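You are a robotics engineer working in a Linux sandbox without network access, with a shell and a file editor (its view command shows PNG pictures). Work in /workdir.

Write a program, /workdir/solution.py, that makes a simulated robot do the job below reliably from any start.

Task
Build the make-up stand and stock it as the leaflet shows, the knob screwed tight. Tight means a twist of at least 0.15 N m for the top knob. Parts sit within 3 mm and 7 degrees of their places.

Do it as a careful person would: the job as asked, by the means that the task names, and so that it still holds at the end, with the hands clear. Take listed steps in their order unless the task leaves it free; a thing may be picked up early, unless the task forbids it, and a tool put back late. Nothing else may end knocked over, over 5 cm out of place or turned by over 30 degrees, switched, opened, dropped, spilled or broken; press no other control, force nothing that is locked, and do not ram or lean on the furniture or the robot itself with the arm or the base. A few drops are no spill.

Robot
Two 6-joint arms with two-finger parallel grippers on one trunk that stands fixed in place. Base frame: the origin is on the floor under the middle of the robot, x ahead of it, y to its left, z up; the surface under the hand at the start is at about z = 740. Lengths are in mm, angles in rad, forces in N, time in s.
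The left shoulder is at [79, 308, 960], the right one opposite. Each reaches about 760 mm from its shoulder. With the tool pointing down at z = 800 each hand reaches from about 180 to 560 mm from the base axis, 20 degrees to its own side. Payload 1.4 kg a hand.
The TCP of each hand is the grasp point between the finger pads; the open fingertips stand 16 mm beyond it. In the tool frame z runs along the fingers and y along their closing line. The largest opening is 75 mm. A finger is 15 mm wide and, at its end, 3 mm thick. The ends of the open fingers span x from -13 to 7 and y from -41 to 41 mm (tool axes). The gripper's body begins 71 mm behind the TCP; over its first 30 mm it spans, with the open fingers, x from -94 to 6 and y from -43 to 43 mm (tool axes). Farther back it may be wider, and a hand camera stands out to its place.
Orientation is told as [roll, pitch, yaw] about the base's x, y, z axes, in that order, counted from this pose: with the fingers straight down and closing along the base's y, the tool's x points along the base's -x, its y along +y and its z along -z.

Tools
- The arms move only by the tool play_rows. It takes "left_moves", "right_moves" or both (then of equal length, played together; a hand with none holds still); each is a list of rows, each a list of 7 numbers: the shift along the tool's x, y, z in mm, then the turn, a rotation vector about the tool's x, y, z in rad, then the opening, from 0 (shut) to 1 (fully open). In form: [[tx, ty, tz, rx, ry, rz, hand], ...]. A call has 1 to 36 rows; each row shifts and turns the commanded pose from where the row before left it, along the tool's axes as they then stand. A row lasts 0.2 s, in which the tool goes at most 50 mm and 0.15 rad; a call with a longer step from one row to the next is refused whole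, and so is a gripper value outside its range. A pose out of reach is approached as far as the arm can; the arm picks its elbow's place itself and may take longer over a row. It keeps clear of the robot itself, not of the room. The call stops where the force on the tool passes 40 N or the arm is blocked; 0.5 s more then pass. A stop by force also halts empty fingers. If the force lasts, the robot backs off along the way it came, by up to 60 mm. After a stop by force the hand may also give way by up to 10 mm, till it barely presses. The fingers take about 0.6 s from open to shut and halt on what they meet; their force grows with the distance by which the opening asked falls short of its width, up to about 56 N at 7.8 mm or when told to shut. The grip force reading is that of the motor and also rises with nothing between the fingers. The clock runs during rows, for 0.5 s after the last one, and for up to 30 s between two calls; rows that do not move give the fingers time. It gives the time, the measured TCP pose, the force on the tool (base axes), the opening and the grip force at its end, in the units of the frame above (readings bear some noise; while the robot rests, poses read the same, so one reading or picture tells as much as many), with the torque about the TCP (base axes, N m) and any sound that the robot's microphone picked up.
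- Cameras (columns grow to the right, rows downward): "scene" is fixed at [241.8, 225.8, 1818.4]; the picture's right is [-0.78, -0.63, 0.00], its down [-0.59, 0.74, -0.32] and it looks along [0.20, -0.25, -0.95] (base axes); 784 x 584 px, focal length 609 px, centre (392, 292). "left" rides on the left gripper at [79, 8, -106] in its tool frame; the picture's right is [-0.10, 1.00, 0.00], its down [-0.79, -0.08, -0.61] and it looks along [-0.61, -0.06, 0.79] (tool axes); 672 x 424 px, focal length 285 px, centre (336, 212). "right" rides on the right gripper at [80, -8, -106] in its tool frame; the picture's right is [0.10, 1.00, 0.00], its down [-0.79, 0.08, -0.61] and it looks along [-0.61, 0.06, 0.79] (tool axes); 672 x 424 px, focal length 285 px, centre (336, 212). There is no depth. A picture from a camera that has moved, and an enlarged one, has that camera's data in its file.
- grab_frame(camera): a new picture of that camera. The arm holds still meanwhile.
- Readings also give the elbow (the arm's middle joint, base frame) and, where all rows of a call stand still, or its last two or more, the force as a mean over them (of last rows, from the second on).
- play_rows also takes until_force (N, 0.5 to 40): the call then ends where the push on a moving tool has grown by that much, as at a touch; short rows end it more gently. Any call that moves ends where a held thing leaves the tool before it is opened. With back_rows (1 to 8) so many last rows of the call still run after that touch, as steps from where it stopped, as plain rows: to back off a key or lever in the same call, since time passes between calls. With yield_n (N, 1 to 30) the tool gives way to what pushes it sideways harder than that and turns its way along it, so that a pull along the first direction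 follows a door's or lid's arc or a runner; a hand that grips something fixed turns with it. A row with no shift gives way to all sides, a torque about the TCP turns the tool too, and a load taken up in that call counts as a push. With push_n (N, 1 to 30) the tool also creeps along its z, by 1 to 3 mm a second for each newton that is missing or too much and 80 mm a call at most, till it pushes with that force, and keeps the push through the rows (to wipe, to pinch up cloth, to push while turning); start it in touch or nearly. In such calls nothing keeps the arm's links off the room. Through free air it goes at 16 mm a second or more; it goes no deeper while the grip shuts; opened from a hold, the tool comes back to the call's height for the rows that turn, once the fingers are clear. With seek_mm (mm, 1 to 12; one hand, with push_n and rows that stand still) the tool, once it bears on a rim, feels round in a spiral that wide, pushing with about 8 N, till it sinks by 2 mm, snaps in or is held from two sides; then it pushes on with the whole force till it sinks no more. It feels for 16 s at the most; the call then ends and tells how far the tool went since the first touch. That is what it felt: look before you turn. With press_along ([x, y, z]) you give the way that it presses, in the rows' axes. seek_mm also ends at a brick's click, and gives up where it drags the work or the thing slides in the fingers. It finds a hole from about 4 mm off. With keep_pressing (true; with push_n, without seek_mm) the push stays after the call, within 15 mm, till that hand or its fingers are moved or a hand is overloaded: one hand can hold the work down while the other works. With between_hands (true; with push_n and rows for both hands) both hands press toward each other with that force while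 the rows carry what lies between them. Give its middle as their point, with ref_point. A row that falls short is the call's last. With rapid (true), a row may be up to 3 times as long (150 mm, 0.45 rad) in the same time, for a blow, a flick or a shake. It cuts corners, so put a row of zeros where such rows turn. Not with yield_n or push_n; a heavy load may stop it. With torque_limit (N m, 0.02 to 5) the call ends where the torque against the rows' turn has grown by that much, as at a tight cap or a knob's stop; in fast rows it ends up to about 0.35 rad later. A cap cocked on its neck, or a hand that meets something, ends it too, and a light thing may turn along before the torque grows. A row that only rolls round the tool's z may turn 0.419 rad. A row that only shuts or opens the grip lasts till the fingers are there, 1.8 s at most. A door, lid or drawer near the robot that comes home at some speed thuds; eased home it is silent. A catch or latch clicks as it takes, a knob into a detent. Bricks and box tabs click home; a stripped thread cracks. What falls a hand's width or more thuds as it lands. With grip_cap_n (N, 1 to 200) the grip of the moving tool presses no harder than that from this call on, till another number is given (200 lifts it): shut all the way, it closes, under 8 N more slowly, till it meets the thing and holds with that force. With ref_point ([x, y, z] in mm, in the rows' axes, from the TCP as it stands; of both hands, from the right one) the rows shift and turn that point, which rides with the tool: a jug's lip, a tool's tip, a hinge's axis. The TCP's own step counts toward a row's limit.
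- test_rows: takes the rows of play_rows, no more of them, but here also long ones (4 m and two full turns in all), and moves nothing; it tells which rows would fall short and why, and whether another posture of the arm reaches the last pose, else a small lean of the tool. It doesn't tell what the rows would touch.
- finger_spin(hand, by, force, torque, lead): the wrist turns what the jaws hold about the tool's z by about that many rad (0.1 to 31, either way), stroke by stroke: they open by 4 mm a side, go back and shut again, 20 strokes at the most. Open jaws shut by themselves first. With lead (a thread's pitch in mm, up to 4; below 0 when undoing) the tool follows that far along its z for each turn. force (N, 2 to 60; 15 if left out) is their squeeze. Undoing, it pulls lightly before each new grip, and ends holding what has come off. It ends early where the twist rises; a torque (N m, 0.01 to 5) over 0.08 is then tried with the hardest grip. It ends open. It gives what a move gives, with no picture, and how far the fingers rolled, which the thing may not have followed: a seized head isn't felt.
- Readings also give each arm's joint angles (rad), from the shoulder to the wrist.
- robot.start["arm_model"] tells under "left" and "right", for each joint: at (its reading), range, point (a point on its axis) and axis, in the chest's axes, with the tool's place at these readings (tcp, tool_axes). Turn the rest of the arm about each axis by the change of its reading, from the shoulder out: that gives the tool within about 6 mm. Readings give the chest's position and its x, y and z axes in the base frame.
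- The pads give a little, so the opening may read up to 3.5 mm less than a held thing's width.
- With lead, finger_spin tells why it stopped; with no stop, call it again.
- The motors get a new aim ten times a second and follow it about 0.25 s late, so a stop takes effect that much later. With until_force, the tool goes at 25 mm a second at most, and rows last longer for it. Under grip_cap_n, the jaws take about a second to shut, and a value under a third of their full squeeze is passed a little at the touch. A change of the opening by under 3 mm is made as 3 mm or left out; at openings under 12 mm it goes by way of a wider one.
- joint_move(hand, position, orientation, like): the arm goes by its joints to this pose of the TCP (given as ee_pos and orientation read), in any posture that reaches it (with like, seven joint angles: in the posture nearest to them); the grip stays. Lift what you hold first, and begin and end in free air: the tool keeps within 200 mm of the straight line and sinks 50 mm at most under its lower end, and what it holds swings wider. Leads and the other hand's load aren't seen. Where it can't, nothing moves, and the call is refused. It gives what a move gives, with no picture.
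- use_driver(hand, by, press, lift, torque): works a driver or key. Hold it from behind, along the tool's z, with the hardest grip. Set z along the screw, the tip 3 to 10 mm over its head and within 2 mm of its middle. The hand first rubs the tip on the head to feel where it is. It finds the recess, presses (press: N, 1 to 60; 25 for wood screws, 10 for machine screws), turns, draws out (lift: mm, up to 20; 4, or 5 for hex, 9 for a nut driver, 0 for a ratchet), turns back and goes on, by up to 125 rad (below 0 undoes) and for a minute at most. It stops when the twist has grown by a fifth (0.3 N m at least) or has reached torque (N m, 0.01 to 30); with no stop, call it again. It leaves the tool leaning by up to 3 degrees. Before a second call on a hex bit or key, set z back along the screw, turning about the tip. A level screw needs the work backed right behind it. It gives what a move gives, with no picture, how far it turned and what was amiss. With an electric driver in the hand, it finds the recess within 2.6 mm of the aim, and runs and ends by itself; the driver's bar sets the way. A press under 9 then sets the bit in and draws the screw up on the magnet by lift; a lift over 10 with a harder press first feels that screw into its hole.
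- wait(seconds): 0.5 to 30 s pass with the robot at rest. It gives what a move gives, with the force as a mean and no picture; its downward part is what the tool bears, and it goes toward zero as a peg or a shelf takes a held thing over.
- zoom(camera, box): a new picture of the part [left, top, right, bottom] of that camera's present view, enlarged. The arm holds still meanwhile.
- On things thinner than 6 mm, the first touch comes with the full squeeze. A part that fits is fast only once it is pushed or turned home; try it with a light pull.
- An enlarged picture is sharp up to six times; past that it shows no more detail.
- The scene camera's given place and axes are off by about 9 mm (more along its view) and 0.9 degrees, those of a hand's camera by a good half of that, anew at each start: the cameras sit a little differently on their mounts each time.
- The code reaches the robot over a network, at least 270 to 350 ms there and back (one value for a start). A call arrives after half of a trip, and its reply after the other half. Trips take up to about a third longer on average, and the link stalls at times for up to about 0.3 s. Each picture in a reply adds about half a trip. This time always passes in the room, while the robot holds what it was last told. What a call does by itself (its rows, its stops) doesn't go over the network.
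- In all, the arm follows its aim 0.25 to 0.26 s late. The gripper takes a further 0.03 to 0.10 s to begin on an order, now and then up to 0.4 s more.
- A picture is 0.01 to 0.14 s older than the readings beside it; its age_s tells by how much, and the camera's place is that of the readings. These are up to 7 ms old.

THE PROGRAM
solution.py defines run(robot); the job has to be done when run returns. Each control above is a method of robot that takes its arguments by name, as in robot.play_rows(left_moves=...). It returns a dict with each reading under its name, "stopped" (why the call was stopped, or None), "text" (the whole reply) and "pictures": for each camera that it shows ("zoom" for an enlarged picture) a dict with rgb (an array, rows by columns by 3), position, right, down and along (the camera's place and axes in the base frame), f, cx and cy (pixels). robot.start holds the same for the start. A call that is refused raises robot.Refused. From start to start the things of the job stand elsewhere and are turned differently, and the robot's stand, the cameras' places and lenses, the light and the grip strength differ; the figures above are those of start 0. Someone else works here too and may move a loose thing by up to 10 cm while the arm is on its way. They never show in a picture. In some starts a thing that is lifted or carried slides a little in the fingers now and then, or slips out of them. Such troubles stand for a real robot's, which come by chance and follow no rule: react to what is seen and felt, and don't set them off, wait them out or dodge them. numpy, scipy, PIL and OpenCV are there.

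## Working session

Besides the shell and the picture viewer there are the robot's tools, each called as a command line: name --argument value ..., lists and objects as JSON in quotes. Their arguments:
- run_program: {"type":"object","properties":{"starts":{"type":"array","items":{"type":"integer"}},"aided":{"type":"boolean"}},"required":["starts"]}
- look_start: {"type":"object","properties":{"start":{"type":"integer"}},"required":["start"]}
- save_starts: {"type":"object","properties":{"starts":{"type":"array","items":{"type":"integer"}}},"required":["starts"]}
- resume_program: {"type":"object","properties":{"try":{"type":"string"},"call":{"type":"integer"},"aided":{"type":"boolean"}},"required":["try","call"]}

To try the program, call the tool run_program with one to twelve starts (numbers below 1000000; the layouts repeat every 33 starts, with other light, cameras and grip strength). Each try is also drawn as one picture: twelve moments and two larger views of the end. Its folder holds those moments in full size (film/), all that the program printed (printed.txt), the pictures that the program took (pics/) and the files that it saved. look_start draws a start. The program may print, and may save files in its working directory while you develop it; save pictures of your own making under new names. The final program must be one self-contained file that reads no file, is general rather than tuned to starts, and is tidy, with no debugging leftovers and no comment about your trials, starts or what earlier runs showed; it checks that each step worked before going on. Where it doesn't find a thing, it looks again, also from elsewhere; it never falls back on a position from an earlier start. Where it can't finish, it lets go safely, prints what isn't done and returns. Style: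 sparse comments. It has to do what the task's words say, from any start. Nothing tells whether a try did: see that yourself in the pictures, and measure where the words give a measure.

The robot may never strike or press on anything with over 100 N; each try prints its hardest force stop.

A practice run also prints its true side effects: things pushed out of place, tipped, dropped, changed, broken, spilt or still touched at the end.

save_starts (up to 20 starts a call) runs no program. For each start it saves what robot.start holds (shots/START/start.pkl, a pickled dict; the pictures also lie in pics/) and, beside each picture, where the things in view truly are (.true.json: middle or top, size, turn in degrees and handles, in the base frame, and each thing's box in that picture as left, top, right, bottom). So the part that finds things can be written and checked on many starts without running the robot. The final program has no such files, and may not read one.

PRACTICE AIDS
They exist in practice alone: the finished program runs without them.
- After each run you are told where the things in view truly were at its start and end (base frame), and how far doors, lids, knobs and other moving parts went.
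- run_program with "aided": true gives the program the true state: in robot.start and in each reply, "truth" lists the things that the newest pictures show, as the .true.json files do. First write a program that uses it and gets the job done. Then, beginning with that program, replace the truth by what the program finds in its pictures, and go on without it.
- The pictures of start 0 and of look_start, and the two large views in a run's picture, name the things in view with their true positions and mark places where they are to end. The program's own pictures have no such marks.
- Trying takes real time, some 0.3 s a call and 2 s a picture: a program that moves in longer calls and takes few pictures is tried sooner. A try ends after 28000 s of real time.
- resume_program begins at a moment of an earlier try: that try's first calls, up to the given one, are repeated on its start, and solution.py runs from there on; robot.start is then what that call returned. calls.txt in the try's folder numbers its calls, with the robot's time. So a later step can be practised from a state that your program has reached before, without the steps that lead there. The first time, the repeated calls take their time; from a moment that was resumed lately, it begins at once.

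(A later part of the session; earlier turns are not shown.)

```bash
cd /workdir; cat src/kin.py src/rig.py tmp/sim.py tmp/s2.py tmp/r1.py tmp/stub_drop.py; sed -n 1,110p src/shapes.py
```

```text
from collections import namedtuple

import numpy as np
from scipy.spatial.transform import Rotation as Rot

DOWN = np.diag([-1.0, 1.0, -1.0])
UP = np.array([0.0, 0.0, 1.0])
SIDE = {"left": 1.0, "right": -1.0}
DEG = np.pi / 180


def about(axis, a):
    i, j = (axis + 1) % 3, (axis + 2) % 3
    R = np.zeros(np.shape(a) + (3, 3))
    R[..., axis, axis] = 1
    R[..., i, i] = R[..., j, j] = np.cos(a)
    R[..., j, i] = np.sin(a)
    R[..., i, j] = -R[..., j, i]
    return R


def rx(a):
    return about(0, a)


def ry(a):
    return about(1, a)


def rz(a):
    return about(2, a)


def pose(R=None, p=(0, 0, 0)):
    R = np.eye(3) if R is None else R
    T = np.zeros(np.broadcast_shapes(R.shape[:-2], np.shape(p)[:-1]) + (4, 4))
    T[..., :3, :3], T[..., :3, 3], T[..., 3, 3] = R, p, 1
    return T


def inv(T):
    R = np.swapaxes(T[..., :3, :3], -1, -2)
    return pose(R, -(R @ T[..., :3, 3:])[..., 0])


def apply(T, pts):
    if T.ndim == 2:
        return np.asarray(pts, float) @ T[:3, :3].T + T[:3, 3]
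    return np.asarray(pts, float) @ np.swapaxes(T[..., :3, :3], -1, -2) + T[..., None, :3, 3]


def expm(v):
    return Rot.from_rotvec(np.array(v)).as_matrix()


def logm(R):
    return Rot.from_matrix(R).as_rotvec()


def nudge(T, x):
    x = np.asarray(x, float)
    return T @ pose(expm(x[..., 3:]), x[..., :3])


def offset(A, B):
    D = inv(A) @ B
    return np.concatenate([D[..., :3, 3], logm(D[..., :3, :3])], -1)


def adjoint(T):
    """Turns a twist in T's own axes into the same motion in its parent's."""
    R = T[:3, :3]
    return np.block([[R, np.cross(T[:3, 3], R.T).T], [np.zeros((3, 3)), R]])


def raised(T, height):
    return pose(None, np.multiply.outer(height, UP)) @ T


def heading(T):
    return np.arctan2(T[..., 1, 0], T[..., 0, 0])


def tilt(T):
    return np.arccos(np.clip(T[..., 2, 2], -1, 1))


def norm(v):
    return np.linalg.norm(v, axis=-1)


def wrap(a, period=2 * np.pi):
    return (a + period / 2) % period - period / 2


def tool_axes(yaw, lean):
    """Fingers leaning forward by lean from straight down, closing along a level line."""
    return rz(yaw) @ ry(-np.asarray(lean)) @ DOWN


def read_pose(reply, hand):
    r, p, y = reply[hand + "_orientation"]
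    return pose(rz(y) @ ry(p) @ rx(r) @ DOWN, reply[hand + "_ee_pos"])


LOW = np.array([-2.58, -1.535, 0.035, -1.535, 0.035, -2.059])
HIGH = np.array([3.01, 2.059, 3.054, 1.535, 3.106, 2.059])
UPPER, FORE, WRIST, HAND, OFFSET = 264.0, np.hypot(245.0, 60.0), 74.0, 166.25, 44.0
CRANK = np.arctan2(60.0, 245.0)


def shoulder(hand):
    return np.array([60, 300 * SIDE[hand], 960])


def forward(hand, q):
    """Frames of the six joints' links and of the tool."""
    s, q = SIDE[hand], np.moveaxis(np.asarray(q), -1, 0)
    T1 = pose(rz(-s * q[0]), shoulder(hand))
    T2 = T1 @ pose(ry(q[1]), (20, 0, 0))
    T3 = T2 @ pose(ry(q[2] - np.pi / 2), (0, 0, UPPER))
    T4 = T3 @ pose(ry(q[3]), (245, 0, 60))
    T5 = T4 @ pose(rz(s * (q[4] - np.pi / 2)), (WRIST, 0, 0))
    T6 = T5 @ pose(rx(-s * q[5]))
    return [T1, T2, T3, T4, T5, T6, T6 @ pose(ry(np.pi / 2), (HAND, 0, -OFFSET))]


def solve(hand, T):
    """Joint angles for tool poses (elbow up) and their least distance from a limit; below 0 is out of reach."""
    s = SIDE[hand]
    w = T[..., :3, 3] - HAND * T[..., :3, 2] - OFFSET * T[..., :3, 0] - shoulder(hand)
    turn = np.arctan2(w[..., 1], w[..., 0])
    R = rz(-turn) @ T[..., :3, :3]
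    swing = np.arcsin(np.clip(R[..., 1, 2], -1, 1))
    pitch = np.arctan2(-R[..., 2, 2], R[..., 0, 2])
    roll = rz(-swing) @ ry(-pitch) @ R @ ry(-np.pi / 2)
    a = norm(w[..., :2]) - 20 - WRIST * np.cos(pitch)
    b = w[..., 2] + WRIST * np.sin(pitch)
    d = np.hypot(a, b)
    bend = np.arccos(np.clip((d * d - UPPER ** 2 - FORE ** 2) / (2 * UPPER * FORE), -1, 1))
    q1 = np.arctan2(a, b) - np.arctan2(FORE * np.sin(bend), UPPER + FORE * np.cos(bend))
    q2 = bend + CRANK
    q = np.stack([-s * turn, q1, q2, pitch - q1 - q2 + np.pi / 2, np.pi / 2 + s * swing,
                  -s * np.arctan2(roll[..., 2, 1], roll[..., 1, 1])], -1)
    return q, np.minimum(np.minimum(q - LOW, HIGH - q).min(-1) - 0.07, (UPPER + FORE - d) / 100)
"""Development only: logging around the job."""
import pickle,os,time,traceback
import job as J
from job import *
from draw import overlay
np.set_printoptions(precision=1,suppress=True,linewidth=200)
NM={'jar':'night cream jar','varnish':'nail varnish bottle','lipstick':'navy lipstick','panel':'divider panel'}
F=[None];ST={'calls':0,'pics':0,'t':0,'truth':[]}
def log(*a):
    if F[0] is None: F[0]=open('log.txt','w')
    print(*a,file=F[0],flush=True)
class Proxy:
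    def __init__(s,robot): s.r=robot;s.start=robot.start;s.Refused=robot.Refused
    def __getstate__(s): return {}
    def __getattr__(s,name):
        if name.startswith('__'): raise AttributeError(name)
        def call(**kw):
            ST['calls']+=1
            try: r=getattr(s.r,name)(**kw)
            except s.Refused as e: log('REFUSED',name,str(e)[:300]);raise
            ST['t']=r.get('time_s',ST['t'])
            if r.get('truth'): ST['truth']=r['truth']
            if name in('grab_frame','zoom'):
                ST['pics']+=1;ST['pic']=list(r['pictures'].values())[0]
            else:
                h=kw.get('hand') or('left' if 'left_moves' in kw else 'right');o={k:np.round(v,2) for k,v in kw.items() if not k.endswith('moves') and name!='joint_move' and k!='hand'}
                log(f"  c{ST['calls']} t{r['time_s']:.0f} {name[:4]} {h[0]} n{len(kw.get(h+'_moves',()))}",np.array(r[h+'_ee_pos']),'F',np.array(r[h+'_ft_force']),'tz',r[h+'_ft_torque'][2],'gap',r[h+'_finger_gap'],r[h+'_finger_force'],o or '',r['stopped'] or '',*[l for l in r['text'].split('\n') if not l.startswith(('left joints allow','right joints allow','time_s','left_','right_','chest','truth','stopped','stops so far'))])
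            return r
        return call
class TWorld(World):
    def view(s,camera,pic):
        v=super().view(camera,pic);v.items=[];v.notes=[];v.n=ST['pics'];v.cam=camera
        os.makedirs('snap',exist_ok=True);keep=s.lenses
        s.lenses={k:type('L',(),{})and None for k in keep}
        pickle.dump((s,camera,{k:x for k,x in pic.items()},v.white,v.grey),open(f'snap/{v.n:03d}.pkl','wb'));s.lenses=keep
        return v
    def trace(s,view,thing,*a):
        if isinstance(thing,str):
            q,tint,score,T=a
            if q>.42 and tint>.3: view.notes.append(f"?{thing[:3]}:{q:.2f}/{tint:.1f}/{score:.2f}")
            return
        shape,T,S,f,screens=a
        if f.count>=15:
            view.items.append((shape,f.T,screens));d=(view.eye.pose()[:3,:3]@(f.T-T)[:3,3])
            view.notes.append(f"{thing.kind[:3]}{'*' if isinstance(thing.parent,Frame) and not isinstance(thing.parent,Thing) else ''}:{f.quality:.2f}/{f.count}/s{surprise(offset(T,f.T),S):.0f}/d{norm(d):.1f}")
    def flush(s,view):
        if view.notes:
            log(f'  p{view.n}',view.cam,f'f{view.f:.0f}',' '.join(view.notes));view.notes=[]
        im=overlay(view,view.items);im[view.mask>0]=im[view.mask>0]//4*3;os.makedirs('ov',exist_ok=True);cv2.imwrite(f'ov/{view.n:03d}.jpg',im)
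    def look(s,view,things=None):
        r=super().look(view,things);s.flush(view);return r
    def discover(s,patches,*a):
        super().discover(patches,*a)
        for v,_,_ in patches: s.flush(v)
J.World=TWorld
def truth_of(thing):
    tr=ST['truth'];tr=tr['things'] if isinstance(tr,dict) else tr
    c=[x for x in tr if x['name']==NM.get(thing.kind,thing.kind)]
    return min(c,key=lambda x:norm(np.array(x['centre'])-thing.middle())) if c else None
class TJob(Job):
    drops=()
    def bring(s,fitting):
        arm,kind=fitting.arm,fitting.thing.kind
        if kind in s.drops:
            s.drops.remove(kind);u=s.rng.uniform(.1,.55)
            def follow(way,clear):
                del arm.follow
                n=max(2,int(len(way)*u));arm.follow(way[:n],clear[:n])
                s.say('DROP',kind,fitting.thing.middle());arm.grip(min(arm.grasp.width+14,75));arm.play(np.zeros((2,6)));arm.grip(0)
                raise Trouble('practice drop')
            for name in s.busy-{arm.name}: s.park(s.arms[name])
            arm.follow=follow
        super().bring(fitting)
    def say(s,*w):
        log('##',f"c{ST['calls']} t{ST['t']:.0f}",*w)
        if w[0]=='TROUBLE' and not isinstance(w[1],Trouble): log('BUG',traceback.format_exc());print('BUG',w[1])
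    def mark(s):
        os.makedirs('ck',exist_ok=True);pickle.dump((s,dict(ST,pic=None)),open(f"ck/{ST['calls']}.pkl",'wb'));log('CHECKPOINT',ST['calls'],'real %.0f'%(time.time()-T0[0]))
T0=[time.time()]
def start(robot,body,resume=None):
    T0[0]=time.time();p=Proxy(robot)
    if resume:
        j,st=pickle.load(open('/workdir/runs/%s/ck/%d.pkl'%resume,'rb'));ST.update(st);j.world.robot=p
        for a in j.arms.values(): a.robot=p
        for t in j.world.things: t.shape=SHAPES[t.kind];t.missed=getattr(t,'missed',0);t.sure=0.
        for k,v in j.seats.items():
            for s in v: s.tipped=k=='panel';s.rest=np.eye(4)
        j.examined=[]
    else: j=TJob(p)
    try: body(j)
    except Exception: log(traceback.format_exc());print(traceback.format_exc()[-200:])
    for h in j.world.hands.values(): log(h.name,np.degrees(h.joints.x[:9]),h.tool.parent.T[:3,3])
    pickle.dump([(t.kind,t.pose()) for t in j.world.things],open('lay.pkl','wb'))
    print('missing',j.world.missing(),'seated',sum(t.seat is not None for t in j.world.things),'real %.0f'%(time.time()-T0[0]),ST['calls'],ST['pics'])
import sys;sys.path.insert(0,'/workdir/src')
from job import *
import pickle,time,copy as cp
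np.set_printoptions(precision=0,suppress=True,linewidth=200)
LAY=pickle.load(open('/workdir/keep/layouts.pkl','rb'))
class R: start=pickle.load(open('/workdir/shots/0/start.pkl','rb'))
W0=World(R());W0.lenses=None;W0.robot=None
def make(M):
    w=cp.deepcopy(W0)
    for k,x,y,a in M:
        t=Thing(w.filter,k,None,pose(rz(a),(x,y,TABLE)),np.zeros(6));w.things.append(t)
        if k=='rack': w.things+=[Thing(w.filter,'panel',t,slot,RACKED) for slot in RACK_SLOTS]
    p=Planner(w);p.mark_ground()
    return w,p
def fill(w,kinds):
    for kind in kinds:
        for th,seat in zip(w.all(kind),seats(w,kind)): th.reset(seat.parent,seat.T,np.zeros(6));th.seat=seat
from sim import *
def lying(t,xy,a,spin=0.):
    R=rz(a)@ry(QUARTER)@rz(QUARTER*(t.kind=='panel'))
    if t.kind=='knob': R=rz(a)@ry(QUARTER-0.22)
    p=np.r_[xy,TABLE-(t.shape.points@R[2]).min()]-(R@UP*t.shape.bounds[1]/2)*(1,1,0)
    return pose(R,p)
def case(kind,seed):
    g=np.random.default_rng(seed);s=[0,1,2,5,8,9,11,13,14,15,18,19][g.integers(12)]
    w,p=make(LAY[s]);fill(w,ORDER[:ORDER.index(kind)]);b=w.one('base');b.T=b.T@pose(rz(g.uniform(0,QUARTER)))
    free=seats(w,kind);ts=w.all(kind);n=g.integers(len(ts))
    for th in ts[:n]:
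        seat=free.pop(g.integers(len(free)));th.reset(seat.parent,seat.T,np.zeros(6));th.seat=seat
    t=ts[-1];home=t.pose()[:2,3];t.parent=None
    while 1:
        u=g.uniform();xy=home*u+b.T[:2,3]*(1-u)+g.normal(0,55,2);t.T=lying(t,xy,g.uniform(0,2*np.pi))
        pts=apply(t.T,t.shape.points)
        if cv2.pointPolygonTest(p.ground,tuple(xy),True)>-25 and min(o.shape.distance(apply(inv(o.pose()),pts)).min() for o in w.things if o is not t)>1.5 and p.openness(t.middle()[None]*(1,1,0)+TABLE*UP,[t])[0]>8: break
    return s,w,p,t,free
def play(w,p,t,free,n=7):
    o=[]
    for _ in range(n):
        for p.daring in(0,10,20):
            m=p.next_move([t],free)
            if m: break
        if not m: return False,o
        lab='F' if any(m.seat is f for f in free) else 'S' if m.thing.kind=='base' else 'o' if m.thing is not t else 'P' if getattr(m,'grasp',0) is None else 'b' if tilt(m.seat.rest)>1 else 'u'
        o.append(lab+'!'*bool(p.daring))
        if lab=='F': return True,o
        m.thing.parent,m.thing.T=m.seat.parent,m.seat.T@m.seat.rest
    return False,o
if __name__=='__main__':
    kind=sys.argv[1]
    for seed in range(int(sys.argv[2]),int(sys.argv[3])):
        s,w,p,t,free=case(kind,seed);t0=time.time();mid=t.middle();b=w.one('base')
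        info=f"{kind} {seed} L{s} at {mid[:2]} stand {norm((mid-b.middle())[:2]):.0f} open {p.openness(mid[None]*(1,1,0)+TABLE*UP,[t])[0]:.0f} far {min(norm((mid-shoulder(n))[:2]) for n in SIDE):.0f} axis {np.degrees(wrap(np.arctan2(t.T[1,2],t.T[0,2]))):.0f}"
        ok,o=play(w,p,t,free);print('OK ' if ok else 'BAD',info,' '.join(o),'%.0fs'%(time.time()-t0),flush=True)
import sys;sys.path.insert(0,'/workdir/src')
from rig import *
import glob,copy as cp
def load(f):
    j,st=pickle.load(open(f,'rb'))
    for t in j.world.things: t.shape=SHAPES[t.kind]
    j.plan.daring=0
    for k,v in j.seats.items():
        for s in v: s.tipped=k=='panel';s.rest=np.eye(4)
    return j
def stage(run,kind,left):
    for f in sorted(glob.glob(f'/workdir/runs/{run}/ck/*.pkl'),key=lambda f:int(f.split('/')[-1][:-4])):
        j=load(f)
        if len(j.free_seats(kind))==left and all(not j.free_seats(k) for k in ORDER[:ORDER.index(kind)]): return f
if __name__=='__main__':
  rng=np.random.default_rng(int(sys.argv[1]));N=int(sys.argv[2]);mode=sys.argv[3]
  for kind in sys.argv[4:]:
    res=[]
    for run in ('022_start4','022_start6','023_start1','023_start12','024_start19'):
        f=stage(run,kind,1 if kind=='knob' else 2)
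        for n in range(N):
            j=load(f);t=[t for t in j.world.all(kind) if t.seat is None][0]
            spots=j.plan.spots(0,10);spots=spots[j.plan.openness(spots,[t])>t.size()+4]
            p=spots[rng.integers(len(spots))]
            R=rz(rng.uniform(0,6.3))@(ry(QUARTER)@rz(QUARTER*(kind=='panel')) if mode=='lie' else ry(np.pi))
            T=pose(R,p-R@(UP*t.shape.bounds[1]/2));T[2,3]=TABLE-(t.shape.points@R[2]).min();t.parent=None;t.T=T
            t0=time.time();seq=''
            for k in range(5):
                m=j.plan.next_move([t],j.free_seats(kind))
                if not m: j.plan.daring=10;seq+="!";m=j.plan.next_move([t],j.free_seats(kind));j.plan.daring=0
                if not m: seq+='X';break
                if m.thing is not t: m.thing.T=m.seat.T;seq+='m';continue
                t.parent,t.T=m.seat.parent,m.seat.T@m.seat.rest
                if m.seat in j.seats[kind]: seq+='S';break
                seq+='b' if tilt(m.seat.rest)>1 else 'u'
            res.append(f"{seq}"+(f"({p[0]:.0f},{p[1]:.0f},r{min(norm((p-shoulder(h))[:2]) for h in SIDE):.0f},o{j.plan.openness(p[None],[t])[0]:.0f})" if 'S' not in seq else '')+(f'[{time.time()-t0:.0f}s]' if time.time()-t0>15 else ''))
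    print(kind,' '.join(res),flush=True)
import sys;sys.path.insert(0,'/workdir/src')
from rig import *
def body(j):
    j.rng=np.random.default_rng(int(abs(j.world.hands['left'].read[1,3])*10))
    j.drops=[['panel','knob'],['knob','lipstick'],['panel','knob','varnish'],['jar','knob']][j.rng.integers(4)];log('DROPS',j.drops)
    j.build();j.finish()
def run(robot): start(robot,body)
from vis import *

TABLE = 740.0
QUARTER = np.pi / 2


def large_tier(detail=True):
    s = Shape(period=QUARTER if detail else None)
    s.tube(88, 0, 4)
    s.cup(88, 20, 84)
    if not detail:
        return s
    s.rough = large_tier(False)
    s.box((0, 0, 10), (13, 13, 10))
    s.square(12.8, 20.3)
    s.square(6.4, 20.3, -1)
    for k in range(4):
        R = rz(k * QUARTER)
        s.cup(23.1, 9, 20.15, (R @ rz(np.pi / 4) @ (56, 0, 0))[:2])
        for a, b in ((13, 26.2), (67.7, 84)):
            for side in (-1, 1):
                s.box(R @ ((a + b) / 2, side * 4.7, 9), ((b - a) / 2, 1.8, 9), R)
                s.line(R @ (a, side * 6.6, 20.4), R @ (b, side * 6.6, 20.4), R[:, 1] * side, 4)
                s.line(R @ (a, side * 2.9, 17.9), R @ (b, side * 2.9, 17.9), -R[:, 1] * side, 4)
    return s


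def small_tier(detail=True):
    s = Shape(period=QUARTER if detail else None)
    s.tube(73, 0, 4)
    s.circle(73, 4)
    if not detail:
        return s
    s.rough = small_tier(False)
    s.box((0, 0, 13), (14, 14, 13))
    s.square(13.9, 26)
    s.square(6.3, 26, -1)
    for k in range(8):
        r, bore = (14.3, 11.0) if k % 2 else (17.85, 14.5)
        s.cup(r, 17.5, bore, (rz(k * np.pi / 4) @ (53, 0, 0))[:2])
    return s


def base(detail=True):
    s = Shape("light", 0, QUARTER if detail else None, soft=0.6)
    s.drum(65, 0, 12, foot=1, head=1, n=3)
    s.ink("gold")
    s.drum(3.9, 118, 132, head=1, n=6)
    s.patch("gold", 6, 25, 110)
    if detail:
        s.rough = base(False)
        s.block(np.array((0, 0, 65)), (5.8, 5.8, 53), 0.5, 3)
        s.ink("light", 0)
        for k in range(8):
            s.ridge(rz(k // 2 * QUARTER) @ ((6, 5.1, 0) if k % 2 else (5.1, 6, 0)), 25, 112, 20)
    else:
        s.drum(7, 12, 118, n=40)
    return s


def jar():
    s = Shape("red", soft=1)
    s.drum(19.3, 0, 24.3, foot=2)
    s.circle(19.6, 24.3, UP)
    s.ink("light")
    s.drum(19.55, 24.3, 38, head=2, n=5)
    s.circle(18.9, 37.6, n=20)
    s.patch("white", 15, 38)
    s.patch("pink", 19.3, 6, 20)
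    return s


def varnish():
    s = Shape("red", soft=1)
    s.drum(13.3, 0, 34, foot=2, head=3)
    s.circle(8.3, 35.4, UP)
    s.ink("light", 0)
    s.drum(8.2, 34, 68, head=1, n=7)
    s.patch("white", 5, 68)
    s.patch("red", 13.3, 18, 31)
    s.patch("red", 11.5, 34.5)
    return s


def lipstick():
    s = Shape("light", -1, soft=1)
    s.drum(10.05, 0, 72, foot=1, head=1.5, n=18)
    s.ink("gold")
    s.circle(10.2, 23.1, -UP)
    s.circle(10.2, 28.9, UP)
    s.patch("navy", 10, 36, 66)
    s.patch("navy", 7, 72)
    return s


def knob():
    s = Shape("gold", soft=1)
    s.drum(10.7, 0, 17, foot=0.5, n=6)
    s.drum(14.2, 17, 30, head=2.5, n=6)
    s.patch("gold", 14.2, 19, 27)
    s.patch("gold", 10, 30)
    return s


def panel():
    s = Shape("green", period=np.pi, soft=0.6)
    s.block(38 * UP, (34.55, 2.4, 38), 1)
    return s
```

```bash
cd /workdir; sed -n 318,386p src/job.py; grep -n "^##" runs/042_start66/log.txt | grep -E "MOVE|TROUBLE|DROP|gap" | cut -c1-170 | tail -32; ls runs/042_start66/ck runs/042_start75/ck | tr '\n' ' '
```

```text
            eye = point + height * (UP - np.tan(lean + 0.38) * out / norm(out))
            T[:3, 3] = eye - (T @ arm.hand.eye.T)[:3, 3]
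            q, margin = solve(name, T)
            if margin > 0.1 and self.plan.room(name, q[None], gap)[0] > 35:
                with suppress(Trouble):
                    self.go(arm, T, gap)
                    return True
        return False

    def circle(self, point, sides):
        """Brings a hand's camera to up to three sides of a point in turn, and yields the hand's name."""
        hands = sorted(SIDE, key=lambda name: (name not in self.busy, -SIDE[name] * point[1]))
        return islice((name for name in hands for side in sides
                       if any(self.overlook(name, point, height, 75, side) for height in (190, 250))), 3)

    def inspect(self, name, point, height):
        """Looks at a part of the table for whatever is missing."""
        world = self.world
        if not self.overlook(name, np.asarray(point, float), height):
            return False
        view = world.picture(name)
        world.look(view)
        dropped = [t for t in world.things if t.lost and t.kind in STAINS]
        upright = [kind for kind in COUNTS if "tier" in kind or all(t.kind != kind for t in dropped)]
        world.discover([(view, (210, -620), (830, 620))], upright)
        for thing, places in [(t, world.clues(view, t, np.r_[t.middle()[:2], TABLE + 15])) for t in dropped if t.lost]:
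            for place in places[:2]:
                if thing.lost and all(norm(place - p) > 40 for kind, p in self.examined if kind == thing.kind):
                    self.examined.append((thing.kind, place))
                    self.examine(thing, place)
        return True

    def visit(self, point):
        any(self.inspect("left" if point[1] > 0 else "right", point, height) for height in (280, 200))

    def examine(self, thing, place):
        """Looks closely from several sides to tell how a lost thing lies."""
        world, sights, best, place = self.world, [], [], np.array(place)
        for name in self.circle(place, (0, 0.8, -0.8)):
            world.look(world.picture(name))
            view = world.picture(name, place + CUBE * (thing.size() + 12))
            for spot in world.clues(view, thing, place)[:1]:
                sights.insert(0, (view, view.eye.pose()))
                poses = [T for _, T in best[:5]] + world.guesses(view, thing, spot)
                best = sorted((world.agreement(thing, T, sights) for T in poses), key=lambda b: -b[0])
                self.say("examine", *("%.2f/%.0f" % (s, np.degrees(tilt(T))) for s, T in best[:8]))
            if not best or best[0][0] < 0.2:
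                return
            place[:] = apply(best[0][1], STAINS[thing.kind][1] * UP)
        if best and best[0][0] > 0.42:
            world.settle(view, thing, inv(view.eye.pose()) @ best[0][1], 0.03)
            self.say("found", thing.kind, thing.middle(), np.degrees(tilt(thing.pose())))
            any(self.claim(thing, seat) for seat in self.free_seats(thing.kind) + self.plan.stops(thing) if seat.parent)

    def claim(self, thing, seat):
        """Notes it if a thing sits in this seat."""
        up = np.clip(offset(seat.pose(), thing.pose())[2], 0, 8) if thing.kind == "knob" else 0
        goals = raised(seat.T, up) @ turns(thing.shape)
        x = offset(seat.parent.pose() @ goals, thing.pose())
        k = norm(x[:, 3:]).argmin()
        placed = norm(x[k, :2]) < (8 if "tier" in thing.kind else 4) and abs(x[k, 2]) < 2.5
        if not (placed and norm(x[k, 3:5]) < 0.1 and abs(x[k, 5]) < 0.15):
            return False
        thing.attach(seat.parent)
        thing.constrain(seat.parent, goals[k], (0.5, 0.5, 0.4 + up / 2, 0.01, 0.01, 0.03 if thing.shape.period else 8))
        thing.seat = seat if seat in self.seats[thing.kind] else None
        return True

    def glance(self, arm, thing):
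24:## c21 t62 MOVE large tier [548.8 193.5] left lean 25 score 35 to [495.   -5.4 754. ]
33:## c27 t74 gap 2.7 of 4
76:## c57 t118 MOVE panel [536.  372.2] left lean 22 score 31 to [495.8  44.1 757.8]
87:## c64 t136 gap 4.2 of 5
91:## c67 t141 DROP panel [530.1 344.9 860.5]
95:## c70 t145 TROUBLE practice drop
116:## c88 t181 MOVE base [498.2  -4.4] left lean 32 score 36 to [485.  30. 740.]
127:## c95 t201 gap 11.7 of 12
137:## c103 t213 MOVE base [479.3  34.7] left lean 22 score 37 to [485.   5. 740.]
146:## c109 t224 gap 11.7 of 12
156:## c117 t236 MOVE panel [545.4 297.6] left lean 70 score 13 to [433.9  19.7 758. ]
167:## c124 t252 gap 67.8 of 69
170:## c126 t254 TROUBLE there is no room for the hand
190:## c141 t275 MOVE panel [463.9 263.9] left lean 54 score 19 to [434.  20. 758.]
199:## c147 t292 gap 67.8 of 69
202:## c149 t294 TROUBLE there is no room for the hand
222:## c164 t311 MOVE panel [523.9 201.6] left lean 54 score 14 to [434.  20. 758.]
231:## c170 t329 gap 67.8 of 69
234:## c172 t331 TROUBLE there is no room for the hand
254:## c187 t348 MOVE panel [524.4 201. ] left lean 70 score 10 to [434.   20.  757.9]
263:## c193 t365 gap 67.8 of 69
266:## c195 t367 TROUBLE there is no room for the hand
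286:## c210 t385 MOVE panel [463.  263.6] left lean 47 score 19 to [434.   20.1 757.9]
295:## c216 t402 gap 67.8 of 69
298:## c218 t404 TROUBLE there is no room for the hand
317:## c233 t422 MOVE panel [494.6 206.1] left lean 40 score 18 to [433.1  18.5 757.9]
325:## c239 t439 gap 67.8 of 69
328:## c241 t442 TROUBLE there is no room for the hand
346:## c256 t458 MOVE panel [496.1 207.4] left lean 47 score 14 to [432.4  17.1 757.9]
355:## c262 t476 gap 67.8 of 69
358:## c264 t478 TROUBLE there is no room for the hand
runs/042_start66/ck: 102.pkl 116.pkl 140.pkl 163.pkl 186.pkl 20.pkl 209.pkl 232.pkl 255.pkl 56.pkl 87.pkl  runs/042_start75/ck: 101.pkl 129.pkl 144.pkl 178.pkl 20.pkl 209.pkl 237.pkl 261.pkl 283.pkl 299.pkl 320.pkl 358.pkl 388.pkl 397.pkl 406.pkl 63.pkl 
```

```bash
cd /workdir; cat src/world.py
```

```text
from shapes import *

STATES = 240
RACKED = np.array([2, 0.4, 0.2, 0.02, 0.002, 0.01])
IN_PLANE = np.array([3, 0, 3, 0, 0.09, 0])
PLAY = np.array([0.12, 0.035, 0.035, 0.035, 0.035, 0.035]) * DEG
WOBBLE = np.array([0.7, 0.7, 0.7, 0.003, 0.003, 0.003])


class Filter:
    """A Kalman filter over the errors of the arms, the cameras and the things."""

    def __init__(self):
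        self.P = np.zeros((STATES, STATES))
        self.members, self.used = [], 0

    def claim(self, member, sigma):
        member.filter, member.at = self, slice(self.used, self.used + len(sigma))
        self.members.append(member)
        self.used += len(sigma)
        self.fade(member.at, 0, sigma)

    def fade(self, at, keep, sigma):
        self.P[at] *= keep
        self.P[:, at] *= keep
        self.P[at, at] += np.diag((1 - keep ** 2) * np.square(sigma))

    def spread(self, J):
        return J @ self.P @ J.T

    def learn(self, J, pull, shrink):
        K = self.P @ J.T
        self.P -= K @ shrink @ K.T
        self.P = (self.P + self.P.T) / 2
        for member in self.members:
            member.correct((K @ pull)[member.at])


class Frame:
    """An uncertain pose in a parent frame, or in the room."""

    def __init__(self, kalman, parent, T, sigma):
        self.parent, self.T = parent, T
        kalman.claim(self, sigma)

    def pose(self):
        return self.parent.pose() @ self.T if self.parent else self.T

    def rates(self):
        J = adjoint(inv(self.T)) @ self.parent.rates() if self.parent else np.zeros((6, STATES))
        J[:, self.at] += np.eye(6)
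        return J

    def correct(self, x):
        self.T = nudge(self.T, x)

    def within(self, other):
        """The pose in another frame, and how it depends on the filter's state."""
        if other is None:
            return self.pose(), self.rates()
        T = inv(other.pose()) @ self.pose()
        return T, self.rates() - adjoint(inv(T)) @ other.rates()

    def attach(self, parent):
        F = np.eye(STATES)
        self.T, F[self.at] = self.within(parent)
        self.parent, self.filter.P = parent, self.filter.spread(F)

    def reset(self, parent, T, sigma):
        self.parent, self.T = parent, T
        self.filter.fade(self.at, 0, sigma)

    def loosen(self, sigma, axes=np.eye(4)):
        A = adjoint(axes)
        self.filter.P[self.at, self.at] += A * np.square(sigma) @ A.T

    def constrain(self, other, T, sigma):
        """Takes it as known that this frame lies at T in the other, in whose axes sigma counts."""
        (now, J), A = self.within(other), adjoint(pose(T[:3, :3].T))
        W = np.linalg.inv(self.filter.spread(J) + A * np.square(sigma) @ A.T)
        self.filter.learn(J, W @ offset(now, T), W)

    def root(self):
        return self.parent.root() if isinstance(self.parent, Thing) else self

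    def rides(self, other):
        return self is other or isinstance(self.parent, Frame) and self.parent.rides(other)


class Joints:
    """The end of an arm as it truly stands: the joint readings with their offsets, sag and play."""

    def __init__(self, kalman, hand, q):
        self.hand, self.q, self.x = hand, q, np.zeros(15)
        kalman.claim(self, np.r_[np.array([1.5, 2, 2, 2, 2, 2, 0.6, 0.6, 0.6]) * DEG, PLAY])

    def basis(self, q):
        frames = forward(self.hand, q)
        weight = (frames[4][:3, 3] + frames[6][:3, 3]) / 2
        levers = [(weight - T[:3, 3]) @ frames[0][:3, 0] / 400 for T in frames[1:4]]
        return np.hstack([np.eye(6), np.eye(6)[:, 1:4] * levers, np.eye(6)])

    def true(self, q=None):
        q = self.q if q is None else q
        return q + self.basis(q) @ self.x

    def pose(self):
        return forward(self.hand, self.true())[-1]

    def rates(self):
        J = np.zeros((6, STATES))
        J[:, self.at] = offset(self.pose(), forward(self.hand, self.true() + 1e-5 * np.eye(6))[-1]).T / 1e-5 @ self.basis(self.q)
        return J

    def correct(self, x):
        self.x = self.x + x


class Hand:
    """What is known of one arm, its fingers and its camera."""

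    def __init__(self, kalman, name, start):
        self.name, self.filter, self.read = name, kalman, read_pose(start, name)
        self.gap = start[name + "_finger_gap"]
        self.joints = Joints(kalman, name, solve(name, self.read)[0])
        flange = Frame(kalman, self.joints, pose(), [1.5] * 3 + [0.005] * 3)
        self.tool = Frame(kalman, flange, pose(), WOBBLE)
        view = View(start["pictures"][name])
        self.mount = inv(self.read) @ view.T
        self.eye = Frame(kalman, self.tool, inv(self.find_fingers(view)), [0.3] * 3 + [0.002] * 3)

    def find_fingers(self, view):
        shape, given = finger_outline(self.gap), inv(self.mount)
        shifts = np.mgrid[-12:13:4, -12:13:4, -18:19:3].reshape(3, -1).T
        start = search(view, shape, given @ pose(None, shifts), 4)[0][1]
        found = fit(view, shape, start, given, np.diag([36, 36, 36, 6e-5, 6e-5, 6e-5]), reaches=(6, 5, 4, 3, 2, 2))
        return found.T if found.quality > 0.6 else given

    def moved_to(self, read):
        way = norm(offset(self.read, read) * (1, 1, 1, 150, 150, 150))
        if way > 0.25:
            self.read, self.joints.q = read, solve(self.name, read)[0]
            keep = np.exp(-way / 2)
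            self.joints.x[9:] *= keep
            self.filter.fade(slice(self.joints.at.stop - 6, self.joints.at.stop), keep, PLAY)
            keep = np.exp(-way / 200)
            self.tool.T = nudge(pose(), keep * offset(pose(), self.tool.T))
            self.filter.fade(self.tool.at, keep, WOBBLE)

    def balls(self):
        pts, radii = link_balls(forward(self.name, self.joints.true()))
        grip = gripper_balls(self.gap)
        return np.vstack([pts, apply(self.tool.pose(), grip[:, :3])]), np.r_[radii, grip[:, 3]]


class Thing(Frame):
    def __init__(self, kalman, kind, parent, T, sigma):
        super().__init__(kalman, parent, T, sigma)
        self.kind, self.shape = kind, SHAPES[kind]
        self.seat, self.lost, self.missed, self.sure = None, False, 0, 0.0

    def middle(self):
        return apply(self.pose(), UP * self.shape.bounds[1] / 2)

    def size(self):
        return np.hypot(self.shape.bounds[0], self.shape.bounds[1] / 2)

    def astray(self):
        """Whether it has come to rest otherwise than upright on the table or in a holder."""
        return not self.parent and (self.kind == "panel" or tilt(self.T) > 0.1 or self.T[2, 3] > TABLE + 4)

    def footprint(self):
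        return self.middle()[:2], self.size() if self.astray() else self.shape.bounds[0]


COUNTS = {"leaflet": 1, "large tier": 1, "rack": 1, "small tier": 1, "base": 1, "lipstick": 4, "varnish": 4, "jar": 4, "knob": 1,
          "panel": 4}
TURNS = {"leaflet": np.arange(-24, 25, 4) * DEG, "rack": np.arange(0, 180, 9) * DEG}
# The colour that gives a fallen thing away, and how high up on it the middle of that colour lies.
STAINS = {"jar": ("pink", 12), "varnish": ("red", 17), "lipstick": ("navy", 36), "knob": ("gold", 17), "panel": ("green", 38),
          "large tier": (None, 10), "small tier": (None, 10)}


@lru_cache
def attitudes(kind):
    """The turns, some 15 degrees apart, in which a thing may come to rest."""
    steepest = 45 if "tier" in kind else 90 if kind == "panel" else 180
    return np.array([rz(yaw) @ ry(slope) @ rz(spin) for slope in np.arange(0, steepest + 1, 15) * DEG
                     for yaw in np.linspace(0, 2 * np.pi, max(round(24 * np.sin(slope)), 1), endpoint=False)
                     for spin in np.arange(12 if kind == "panel" else 1) * 15 * DEG])


class World:
    """Finds the things in pictures and keeps track of them."""

    def __init__(self, robot):
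        self.robot, self.filter, self.things = robot, Filter(), []
        self.hands = {name: Hand(self.filter, name, robot.start) for name in SIDE}
        self.eyes = {name: hand.eye for name, hand in self.hands.items()}
        self.eyes["scene"] = Frame(self.filter, None, View(robot.start["pictures"]["scene"]).T, [6, 6, 10] + [0.012] * 3)
        self.lenses = {name: View(robot.start["pictures"][name]) for name in self.eyes}

    def all(self, kind):
        return [t for t in self.things if t.kind == kind]

    def one(self, kind):
        return self.all(kind)[0]

    def note(self, reply):
        for name, hand in self.hands.items():
            hand.moved_to(read_pose(reply, name))
            hand.gap = reply[name + "_finger_gap"]

    def picture(self, camera, around=None):
        """Takes a picture; around gives points that an enlarged one has to hold."""
        lens = self.lenses[camera]
        if around is None:
            return self.view(camera, self.robot.grab_frame(camera=camera)["pictures"][camera])
        uv = np.clip(lens.project(apply(inv(self.eyes[camera].pose()), around)), 0, (lens.w, lens.h))
        full = np.array([lens.w, lens.h]) / 2
        half = full * np.clip((np.ptp(uv, axis=0) / 2 / full).max(), 0.17, 1)
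        if half[0] > 0.9 * full[0]:
            return self.picture(camera)
        centre = np.clip((uv.min(0) + uv.max(0)) / 2, half, 2 * full - half)
        box = [int(v) for v in (*(centre - half), *(centre + half))]
        return self.view(camera, self.robot.zoom(camera=camera, box=box)["pictures"]["zoom"])

    def view(self, camera, pic):
        view = View(pic, self.lenses[camera].white)
        view.eye = self.eyes[camera]
        if view.f > 1.2 * self.lenses[camera].f:
            view.grey = self.lenses[camera].grey
        if camera in self.hands:
            hand = self.hands[camera]
            hand.moved_to(view.T @ inv(hand.mount))
            for hull in finger_hulls(hand.gap):
                view.cover(apply(inv(hand.eye.T), hull), 0.8)
        for name, hand in self.hands.items():
            if name != camera:
                pts, radii = hand.balls()
                view.blot(apply(inv(view.eye.pose()), pts), radii + 8)
        return view

    def figure(self, thing, view):
        """The shape by which a thing is known in a picture, and the things that make it up."""
        if thing.kind != "rack":
            return thing.shape, [thing]
        eye = inv(thing.pose()) @ view.eye.pose()[:, 3]
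        return rack(self.racked(), tuple(x for x in (-1, 1) if x * eye[0] < 25)), [t for t in self.things if t.rides(thing)]

    def racked(self):
        """The slots of the rack that hold a panel."""
        return tuple(sorted(round(t.T[1, 3] / 38 + 1.5) for t in self.all("panel") if t.parent in self.all("rack")))

    def screens(self, camera, T, size, skip):
        """What may hide a thing at T (camera axes)."""
        V, found = inv(camera), []
        for t in self.things:
            p, q = apply(V, t.middle()), T[:3, 3]
            along = np.clip(p @ q / (q @ q), 0, 1)
            if t not in skip and not t.lost and norm(p - along * q) < t.size() + 2 * size * along:
                found.append((t.shape, V @ t.pose(), 0.0 if t.shape.bounds[0] > 50 else 1.0))
        return found

    def measure(self, view, thing, least=0.5):
        """Refines a thing's pose from a picture: True if it is there, False if not, None if the picture can't tell."""
        (shape, parts), (T, J), thing.sure = self.figure(thing, view), thing.within(view.eye), 0.0
        middle, eye = apply(T, UP * shape.bounds[1] / 2), inv(T)[:3, 3]
        if middle[2] < 30 or "tier" in thing.kind and eye[2] < 15:
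            return None
        screens = self.screens(view.eye.pose(), T, thing.size(), parts)
        way, dot = middle @ T[:3, :3] / norm(middle), middle[2] / view.f
        floor = np.zeros((6, 6))
        floor[:3, :3] = np.eye(3) * (0.15 + 0.3 * dot) ** 2 + np.outer(way, way) * (0.003 * norm(middle)) ** 2
        floor[3:, 3:] = np.eye(3) * ((0.15 + 0.2 * dot) / thing.size()) ** 2
        if thing.kind == "base":
            floor[5, 5] = min(0.03 + 0.25 * dot ** 2, 0.6) ** 2  # the post's turn shows only faintly
        A = adjoint(pose(None, UP * shape.bounds[1] / 2))
        S = self.filter.spread(J) + A @ floor @ A.T
        if not shape.rough and np.trace(S[:3, :3]) - way @ S[:3, :3] @ way > 250:
            return None
        if thing.kind == "panel" and abs(eye[1]) < 22 and abs(eye[0]) > 60 and abs(eye[2] - 38) > 45 and norm(middle) < 230:
            corner, screens = np.sign(eye[::2] - (0, 38)), [(other, U, 1.5) for other, U, _ in screens]
            shape, (found, S) = edge_on(*corner), self.register_edge_on(view, thing, corner, T, S, screens)
        else:
            found = register(view, shape, T, S, screens)
        self.trace(view, thing, shape, T, S, found, screens)
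        E, real = shape.outline(eye)
        share = found.count / max((~shape.hides(E[real, :3], eye, -shape.soft)).sum(), 1)
        x = offset(T, found.T)
        if found.count < 15 or share < 0.25 and found.count < 60 and (found.count < 25 or found.quality < 0.8 or norm(x[:3]) > 3.5):
            return None
        thing.sure = found.quality * (shape is thing.shape)
        if found.quality < least or surprise(x, S) > 30 or colour(view, shape, found.T, screens) < 0.3:
            thing.sure = min(thing.sure, 0.6)
            return False if share > 0.6 or found.count > 120 else None
        self.filter.learn(J, np.linalg.solve(S, x), np.linalg.solve(np.eye(6) + found.info @ S, found.info))
        return True

    def register_edge_on(self, view, thing, corner, T, S, screens):
        """A panel's top shows between the fingers. It easily slips in its plane, so a wider fit is tried as well."""
        shape, top = edge_on(*corner), pose(None, (38 + 25 * corner[1]) * UP)
        if thing.parent is view.eye.parent:
            view = view.bared(apply(T @ top, CUBE * (44, 1.6, 0) + 13 * corner[1] * UP))
        wide = S + adjoint(top) * IN_PLANE ** 2 @ adjoint(top).T
        ends = fit(view, edge_on(*corner, True), T, T, wide, screens, (11 * view.f / norm(T @ top[:, 3]), 12, 6))
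        found, other = register(view, shape, T, S, screens), fit(view, shape, ends.T, T, wide, screens)
        if (other.quality - 0.5) * other.count < (found.quality - 0.5) * found.count + 6:
            return found, S
        thing.loosen(IN_PLANE, top)
        return other, wide

    def trace(self, *args):
        pass

    def look(self, view, things=None):
        """Measures things in a picture, the large ones first; gives those that were seen."""
        results = {}
        for t in sorted(things or self.things, key=lambda t: (COUNTS.get(t.kind) != 1, -t.shape.bounds[0])):
            if not t.root().lost and t.kind != "leaflet":
                results[t] = self.follow_tier(view, t) if t.parent and "tier" in t.kind else self.measure(view, t)
        verdicts = [results[t] for t in self.tiers_on() if results.get(t) is not None]
        if verdicts:
            results[self.one("base")] = any(verdicts)
        for t in [t for t, there in results.items() if there is False]:
            if t.parent and "tier" not in t.kind:
                results[t] = self.measure(view, t) or t.seat is None and self.refind(view, t)
            elif not t.parent and any(results.values()):
                results[t] = self.relocate(view, t)
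        for t, there in results.items():
            t.missed = 0 if there else t.missed + (there is False)
        return [t for t, there in results.items() if there]

    def tiers_on(self):
        return [t for kind in ("large tier", "small tier") for t in self.all(kind) if t.seat]

    def follow_tier(self, view, tier):
        """A tier has so many edges that a wrong pose fits it fairly, so a clearly better one is sought first."""
        there = self.measure(view, tier, 0.62)
        if there is False:
            there = self.refind(view, tier, max(tier.sure + 0.15, 0.6))
        return there or self.measure(view, tier)

    def refind(self, view, thing, least=0.5):
        """Looks more widely for a thing that is held or belongs to another."""
        known = self.filter.P
        for scale in (1, 3):
            self.filter.P = known.copy()
            if not isinstance(thing.parent, Thing):
                thing.loosen(scale * np.array([3, 1, 3, 0.03, 0.12, 0.03]), inv(thing.T))
            elif thing.seat:
                thing.root().loosen((12 * scale, 12 * scale, 0, 0, 0, 0.3))
            else:
                thing.loosen(scale * np.array([2, 2, 3, 0.07, 0.07, 0.03]))
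            if self.measure(view, thing, least):
                return True
        self.filter.P = known
        return False

    def relocate(self, view, thing):
        patches = [(view, thing.pose()[:2, 3] - 130, thing.pose()[:2, 3] + 130)]
        if thing.kind == "base" and self.tiers_on():
            return self.find_stand(patches)
        found = [] if thing.astray() else self.candidates(patches, thing.kind, thing)
        return bool(found) and self.settle(view, thing, found[0][2])

    def find_stand(self, patches):
        """Once it carries a tier, the stand is known by that."""
        base, tier = self.one("base"), self.tiers_on()[-1]
        known = self.filter.P, base.T
        found = [(score, view, T) for view, low, high in patches
                 for score, T in scan(view, tier.shape.rough, view.eye.pose(), low, high, TABLE + tier.T[2, 3])[:3]]
        for _, view, T in sorted(found, key=lambda f: -f[0])[:4]:
            self.filter.P = known[0].copy()
            base.reset(None, pose(rz(heading(known[1])), (*T[:2, 3], TABLE)), (5, 5, 0.3, 0.002, 0.002, 0.25))
            if self.measure(view, tier, 0.6):
                for t in self.things:
                    t.missed *= not t.rides(base)
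                base.lost = False
                return True
        self.filter.P, base.T = known
        return False

    def turn_post(self, angle):
        """Takes the post to be turned by this much more than was thought."""
        base = self.one("base")
        base.T = base.T @ pose(rz(angle))
        for tier in self.tiers_on():
            tier.T = pose(rz(-angle)) @ tier.T

    def settle(self, view, thing, T, doubt=0.1):
        """Starts afresh with a thing that is seen at T (camera axes), its distance unsure by the share doubt."""
        thing.reset(view.eye, T, np.array([40, 40, 40, 1, 1, 5 if thing.kind == "base" else 1]) * doubt)
        way = T[:3, 3] @ T[:3, :3] * doubt
        self.filter.P[thing.at, thing.at][:3, :3] += np.outer(way, way)
        thing.attach(None)
        thing.lost = False
        if apply(thing.T, thing.shape.points)[:, 2].min() < TABLE + 5 or doubt > 0.05:
            self.ground(thing)
        return self.measure(view, thing)

    def ground(self, thing):
        """A thing rests on the table; if it nearly stands or lies square on it, it quite does."""
        for _ in range(3):
            R = thing.T[:3, :3]
            k = np.abs(R[2]).argmax()
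            up = R @ (R[2] * (np.eye(3)[k] if thing.shape.period or k == 2 else (1, 1, 0)))
            square = norm(up) > np.cos(8 * DEG) or thing.kind not in STAINS
            R = expm(np.cross(up / norm(up), UP) * square) @ R
            height = 0 if square and R[2, 2] > 0.9 else -(thing.shape.points @ R[2]).min()
            sigma = (1e4, 1e4, 0.2, 0.002, 0.002, 1e2) if square else (1e4, 1e4, 2, 1e2, 1e2, 1e2)
            thing.constrain(None, pose(R, (*thing.T[:2, 3], TABLE + height)), sigma)

    def candidates(self, patches, kind, skip=None):
        """Where pictures, each of a rectangle of the table, show a thing of this kind that is not yet known; best first."""
        shape, parts = self.figure(skip, patches[0][0]) if skip else (rack((0, 1, 2, 3)) if kind == "rack" else SHAPES[kind], [])
        found = []
        taken = [t.footprint() for t in self.things
                 if t is not skip and not t.lost and t.parent is None and t.kind not in ("leaflet", "rack")]
        for view, low, high in patches:
            camera, tried = view.eye.pose(), []
            for score, T in scan(view, shape.rough or shape, camera, low, high, TABLE, TURNS.get(kind, (0.0,))):
                if score < 0.2 or len(tried) > 3 + 2 * COUNTS[kind]:
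                    break
                if all(norm(T[:2, 3] - p) > r for p, r in tried + taken):
                    tried.append((T[:2, 3], 14))
                    T = inv(camera) @ T
                    screens = self.screens(camera, T, shape.bounds[0], parts)
                    sigma = np.array([3, 3, 3, 0.015, 0.015, 0.33 if shape.period == QUARTER else 0.06])
                    f = register(view, shape, T, np.diag(sigma ** 2), screens)
                    quality, tint = f.quality * f.count / (f.count + 12), colour(view, shape, f.T, screens)
                    self.trace(view, kind, quality, tint, score, f.T)
                    if (quality > 0.44 and tint > 0.55) if COUNTS[kind] > 1 else (quality > 0.6 and tint > 0.45):
                        found.append((quality + score, view, f.T))
        best = []
        for score, view, T in sorted(found, key=lambda f: -f[0]):
            eye, place = view.eye.pose()[:3, 3], apply(view.eye.pose(), T[:3, 3])
            place = (eye + (place - eye) * (TABLE - eye[2]) / (place[2] - eye[2]))[:2]
            if all(norm(place - p) > r + 0.6 * min(shape.bounds[0], 40) for p, r in taken):
                best.append((score, view, T))
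                taken.append((place, shape.bounds[0]))
        return best

    def clues(self, view, thing, near):
        """Places on the table, nearest first, toward which a picture shows a lost thing's colour."""
        camera, tint, places = view.eye.pose(), STAINS[thing.kind][0], []
        if not tint:
            return [near]
        alike = (thing.kind, "leaflet") + ("rack", "base") * (tint == "gold")
        known = [apply(inv(camera) @ t.pose(), t.shape.points) for t in self.things if t.kind in alike and not t.lost]
        for middle, area in view.stains(tint, known):
            ray = camera[:3, :3] @ view.ray(middle)
            far = (camera[2, 3] - near[2]) / max(-ray[2], 0.01)
            place = camera[:3, 3] + far * ray
            if 200 < place[0] < 850 and abs(place[1]) < 650 and 100 < area * (far / view.f) ** 2 < 8 * thing.size() ** 2:
                places.append(place)
        return sorted(places, key=lambda p: norm(p - near))

    def guesses(self, view, thing, place):
        """Poses in which a thing seen toward a place may lie, on the table or on something else."""
        camera, shape, R = view.eye.pose(), thing.shape, attitudes(thing.kind)
        (tint, height), eye = STAINS[thing.kind], camera[:3, 3]
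        ray, under = (place - eye) / (eye[2] - place[2]), (shape.points @ R[:, 2].T).min(0) - height * R[:, 2, 2]
        tops = [(t, apply(t.pose(), t.shape.skin)[:, 2].max()) for t in self.things if not t.lost and 45 < t.size() < 100]
        levels = {round((z - TABLE) / 24) * 24 for t, z in tops
                  if z < eye[2] - 80 and norm((eye + ray * (eye[2] - z) - t.middle())[:2]) < t.size() + thing.size() / 2}
        reach, square, found = (0.45 * thing.size() if tint else 70) * view.f / (eye[2] - TABLE), np.abs(R[:, 2]).max(1) > 0.99, []
        for level in levels | {0}:
            poses = inv(camera) @ pose(R, eye + np.outer(eye[2] - TABLE - level + under, ray)) @ pose(None, -height * UP)
            for some in (poses[square], poses[~square]):
                found += search(view, shape.rough or shape, some, reach, (), max(2.0, reach / 11), 70)[:6]
        return [camera @ T for _, T in sorted(found, key=lambda f: -f[0])[:14]]

    def agreement(self, thing, T, sights):
        """Fits a guess to several pictures in turn, each with its camera; gives a score and the pose."""
        shape, total = thing.shape, 0.0
        A = adjoint(pose(None, UP * shape.bounds[1] / 2))
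        S = A * np.square([5, 5, 5, 0.1, 0.1, 0.33 if shape.period == QUARTER else 0.1]) @ A.T
        for view, camera in sights:
            U, S = inv(camera) @ T, S + A * np.square([0.8, 0.8, 0.8, 0.008, 0.008, 0.008]) @ A.T
            screens = self.screens(camera, U, thing.size(), [thing])
            f = register(view, shape, U, S, screens)
            total += f.quality * f.count / (f.count + 12) + 0.3 * (colour(view, shape, f.T, screens) - 1)
            total -= 0.005 * surprise(offset(U, f.T), S)
            T, S = camera @ f.T, np.linalg.inv(np.linalg.inv(S) + f.info)
        pts = apply(T, shape.points)
        low = pts[:, 2].min() - TABLE
        beside = min(t.shape.distance(apply(inv(t.pose()), pts)).min() for t in self.things if not t.lost)
        unsupported = max(abs(min(low, beside)) - 3, 0) / 80 + 0.08 * (beside > 6 and np.abs(T[2, :3]).max() < 0.97)
        return total / len(sights) - unsupported, T

    def lose(self, thing):
        thing.attach(None)
        thing.seat, thing.lost, thing.missed = None, True, 0

    def missing(self):
        return [kind for kind, count in COUNTS.items() if sum(not t.lost for t in self.all(kind)) < count]

    def discover(self, patches, kinds=COUNTS):
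        """Searches pictures for whatever is missing and stands on the table."""
        for kind in (k for k in self.missing() if k in kinds and k != "panel"):
            if kind == "base" and self.tiers_on():
                self.find_stand(patches)
                continue
            for _, view, T in self.candidates(patches, kind):
                if kind not in self.missing():
                    break
                lost = [t for t in self.all(kind) if t.lost]
                thing = lost[0] if lost else Thing(self.filter, kind, None, T, np.zeros(6))
                if not lost:
                    self.things.append(thing)
                    if kind == "rack":
                        self.things += [Thing(self.filter, "panel", thing, slot, RACKED) for slot in RACK_SLOTS]
                self.settle(view, thing, T)

    def watch_table(self):
        """Checks with the fixed camera that the loose things are still where they were."""
        loose = [t for t in self.things if t.parent is None and not t.lost and t.kind != "leaflet"]
        self.look(self.picture("scene", np.vstack([t.middle() + CUBE * (t.size() + 30) for t in loose])), loose + self.tiers_on())

    def scan_table(self):
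        """Goes over the table with the fixed camera, strip by strip."""
        if "leaflet" in self.missing():
            self.discover([(self.picture("scene"), (540, -350), (850, 350))], ["leaflet"])
        patches = []
        for y in (-450, -150, 150, 450):
            view = self.picture("scene", (530, y, TABLE + 40) + CUBE * (290, 200, 40))
            self.look(view)
            patches.append((view, (210, y - 170), (830, y + 170)))
        for thing in self.things:
            if thing.missed > 1 and thing.parent is None:
                self.lose(thing)
        self.discover(patches)
```

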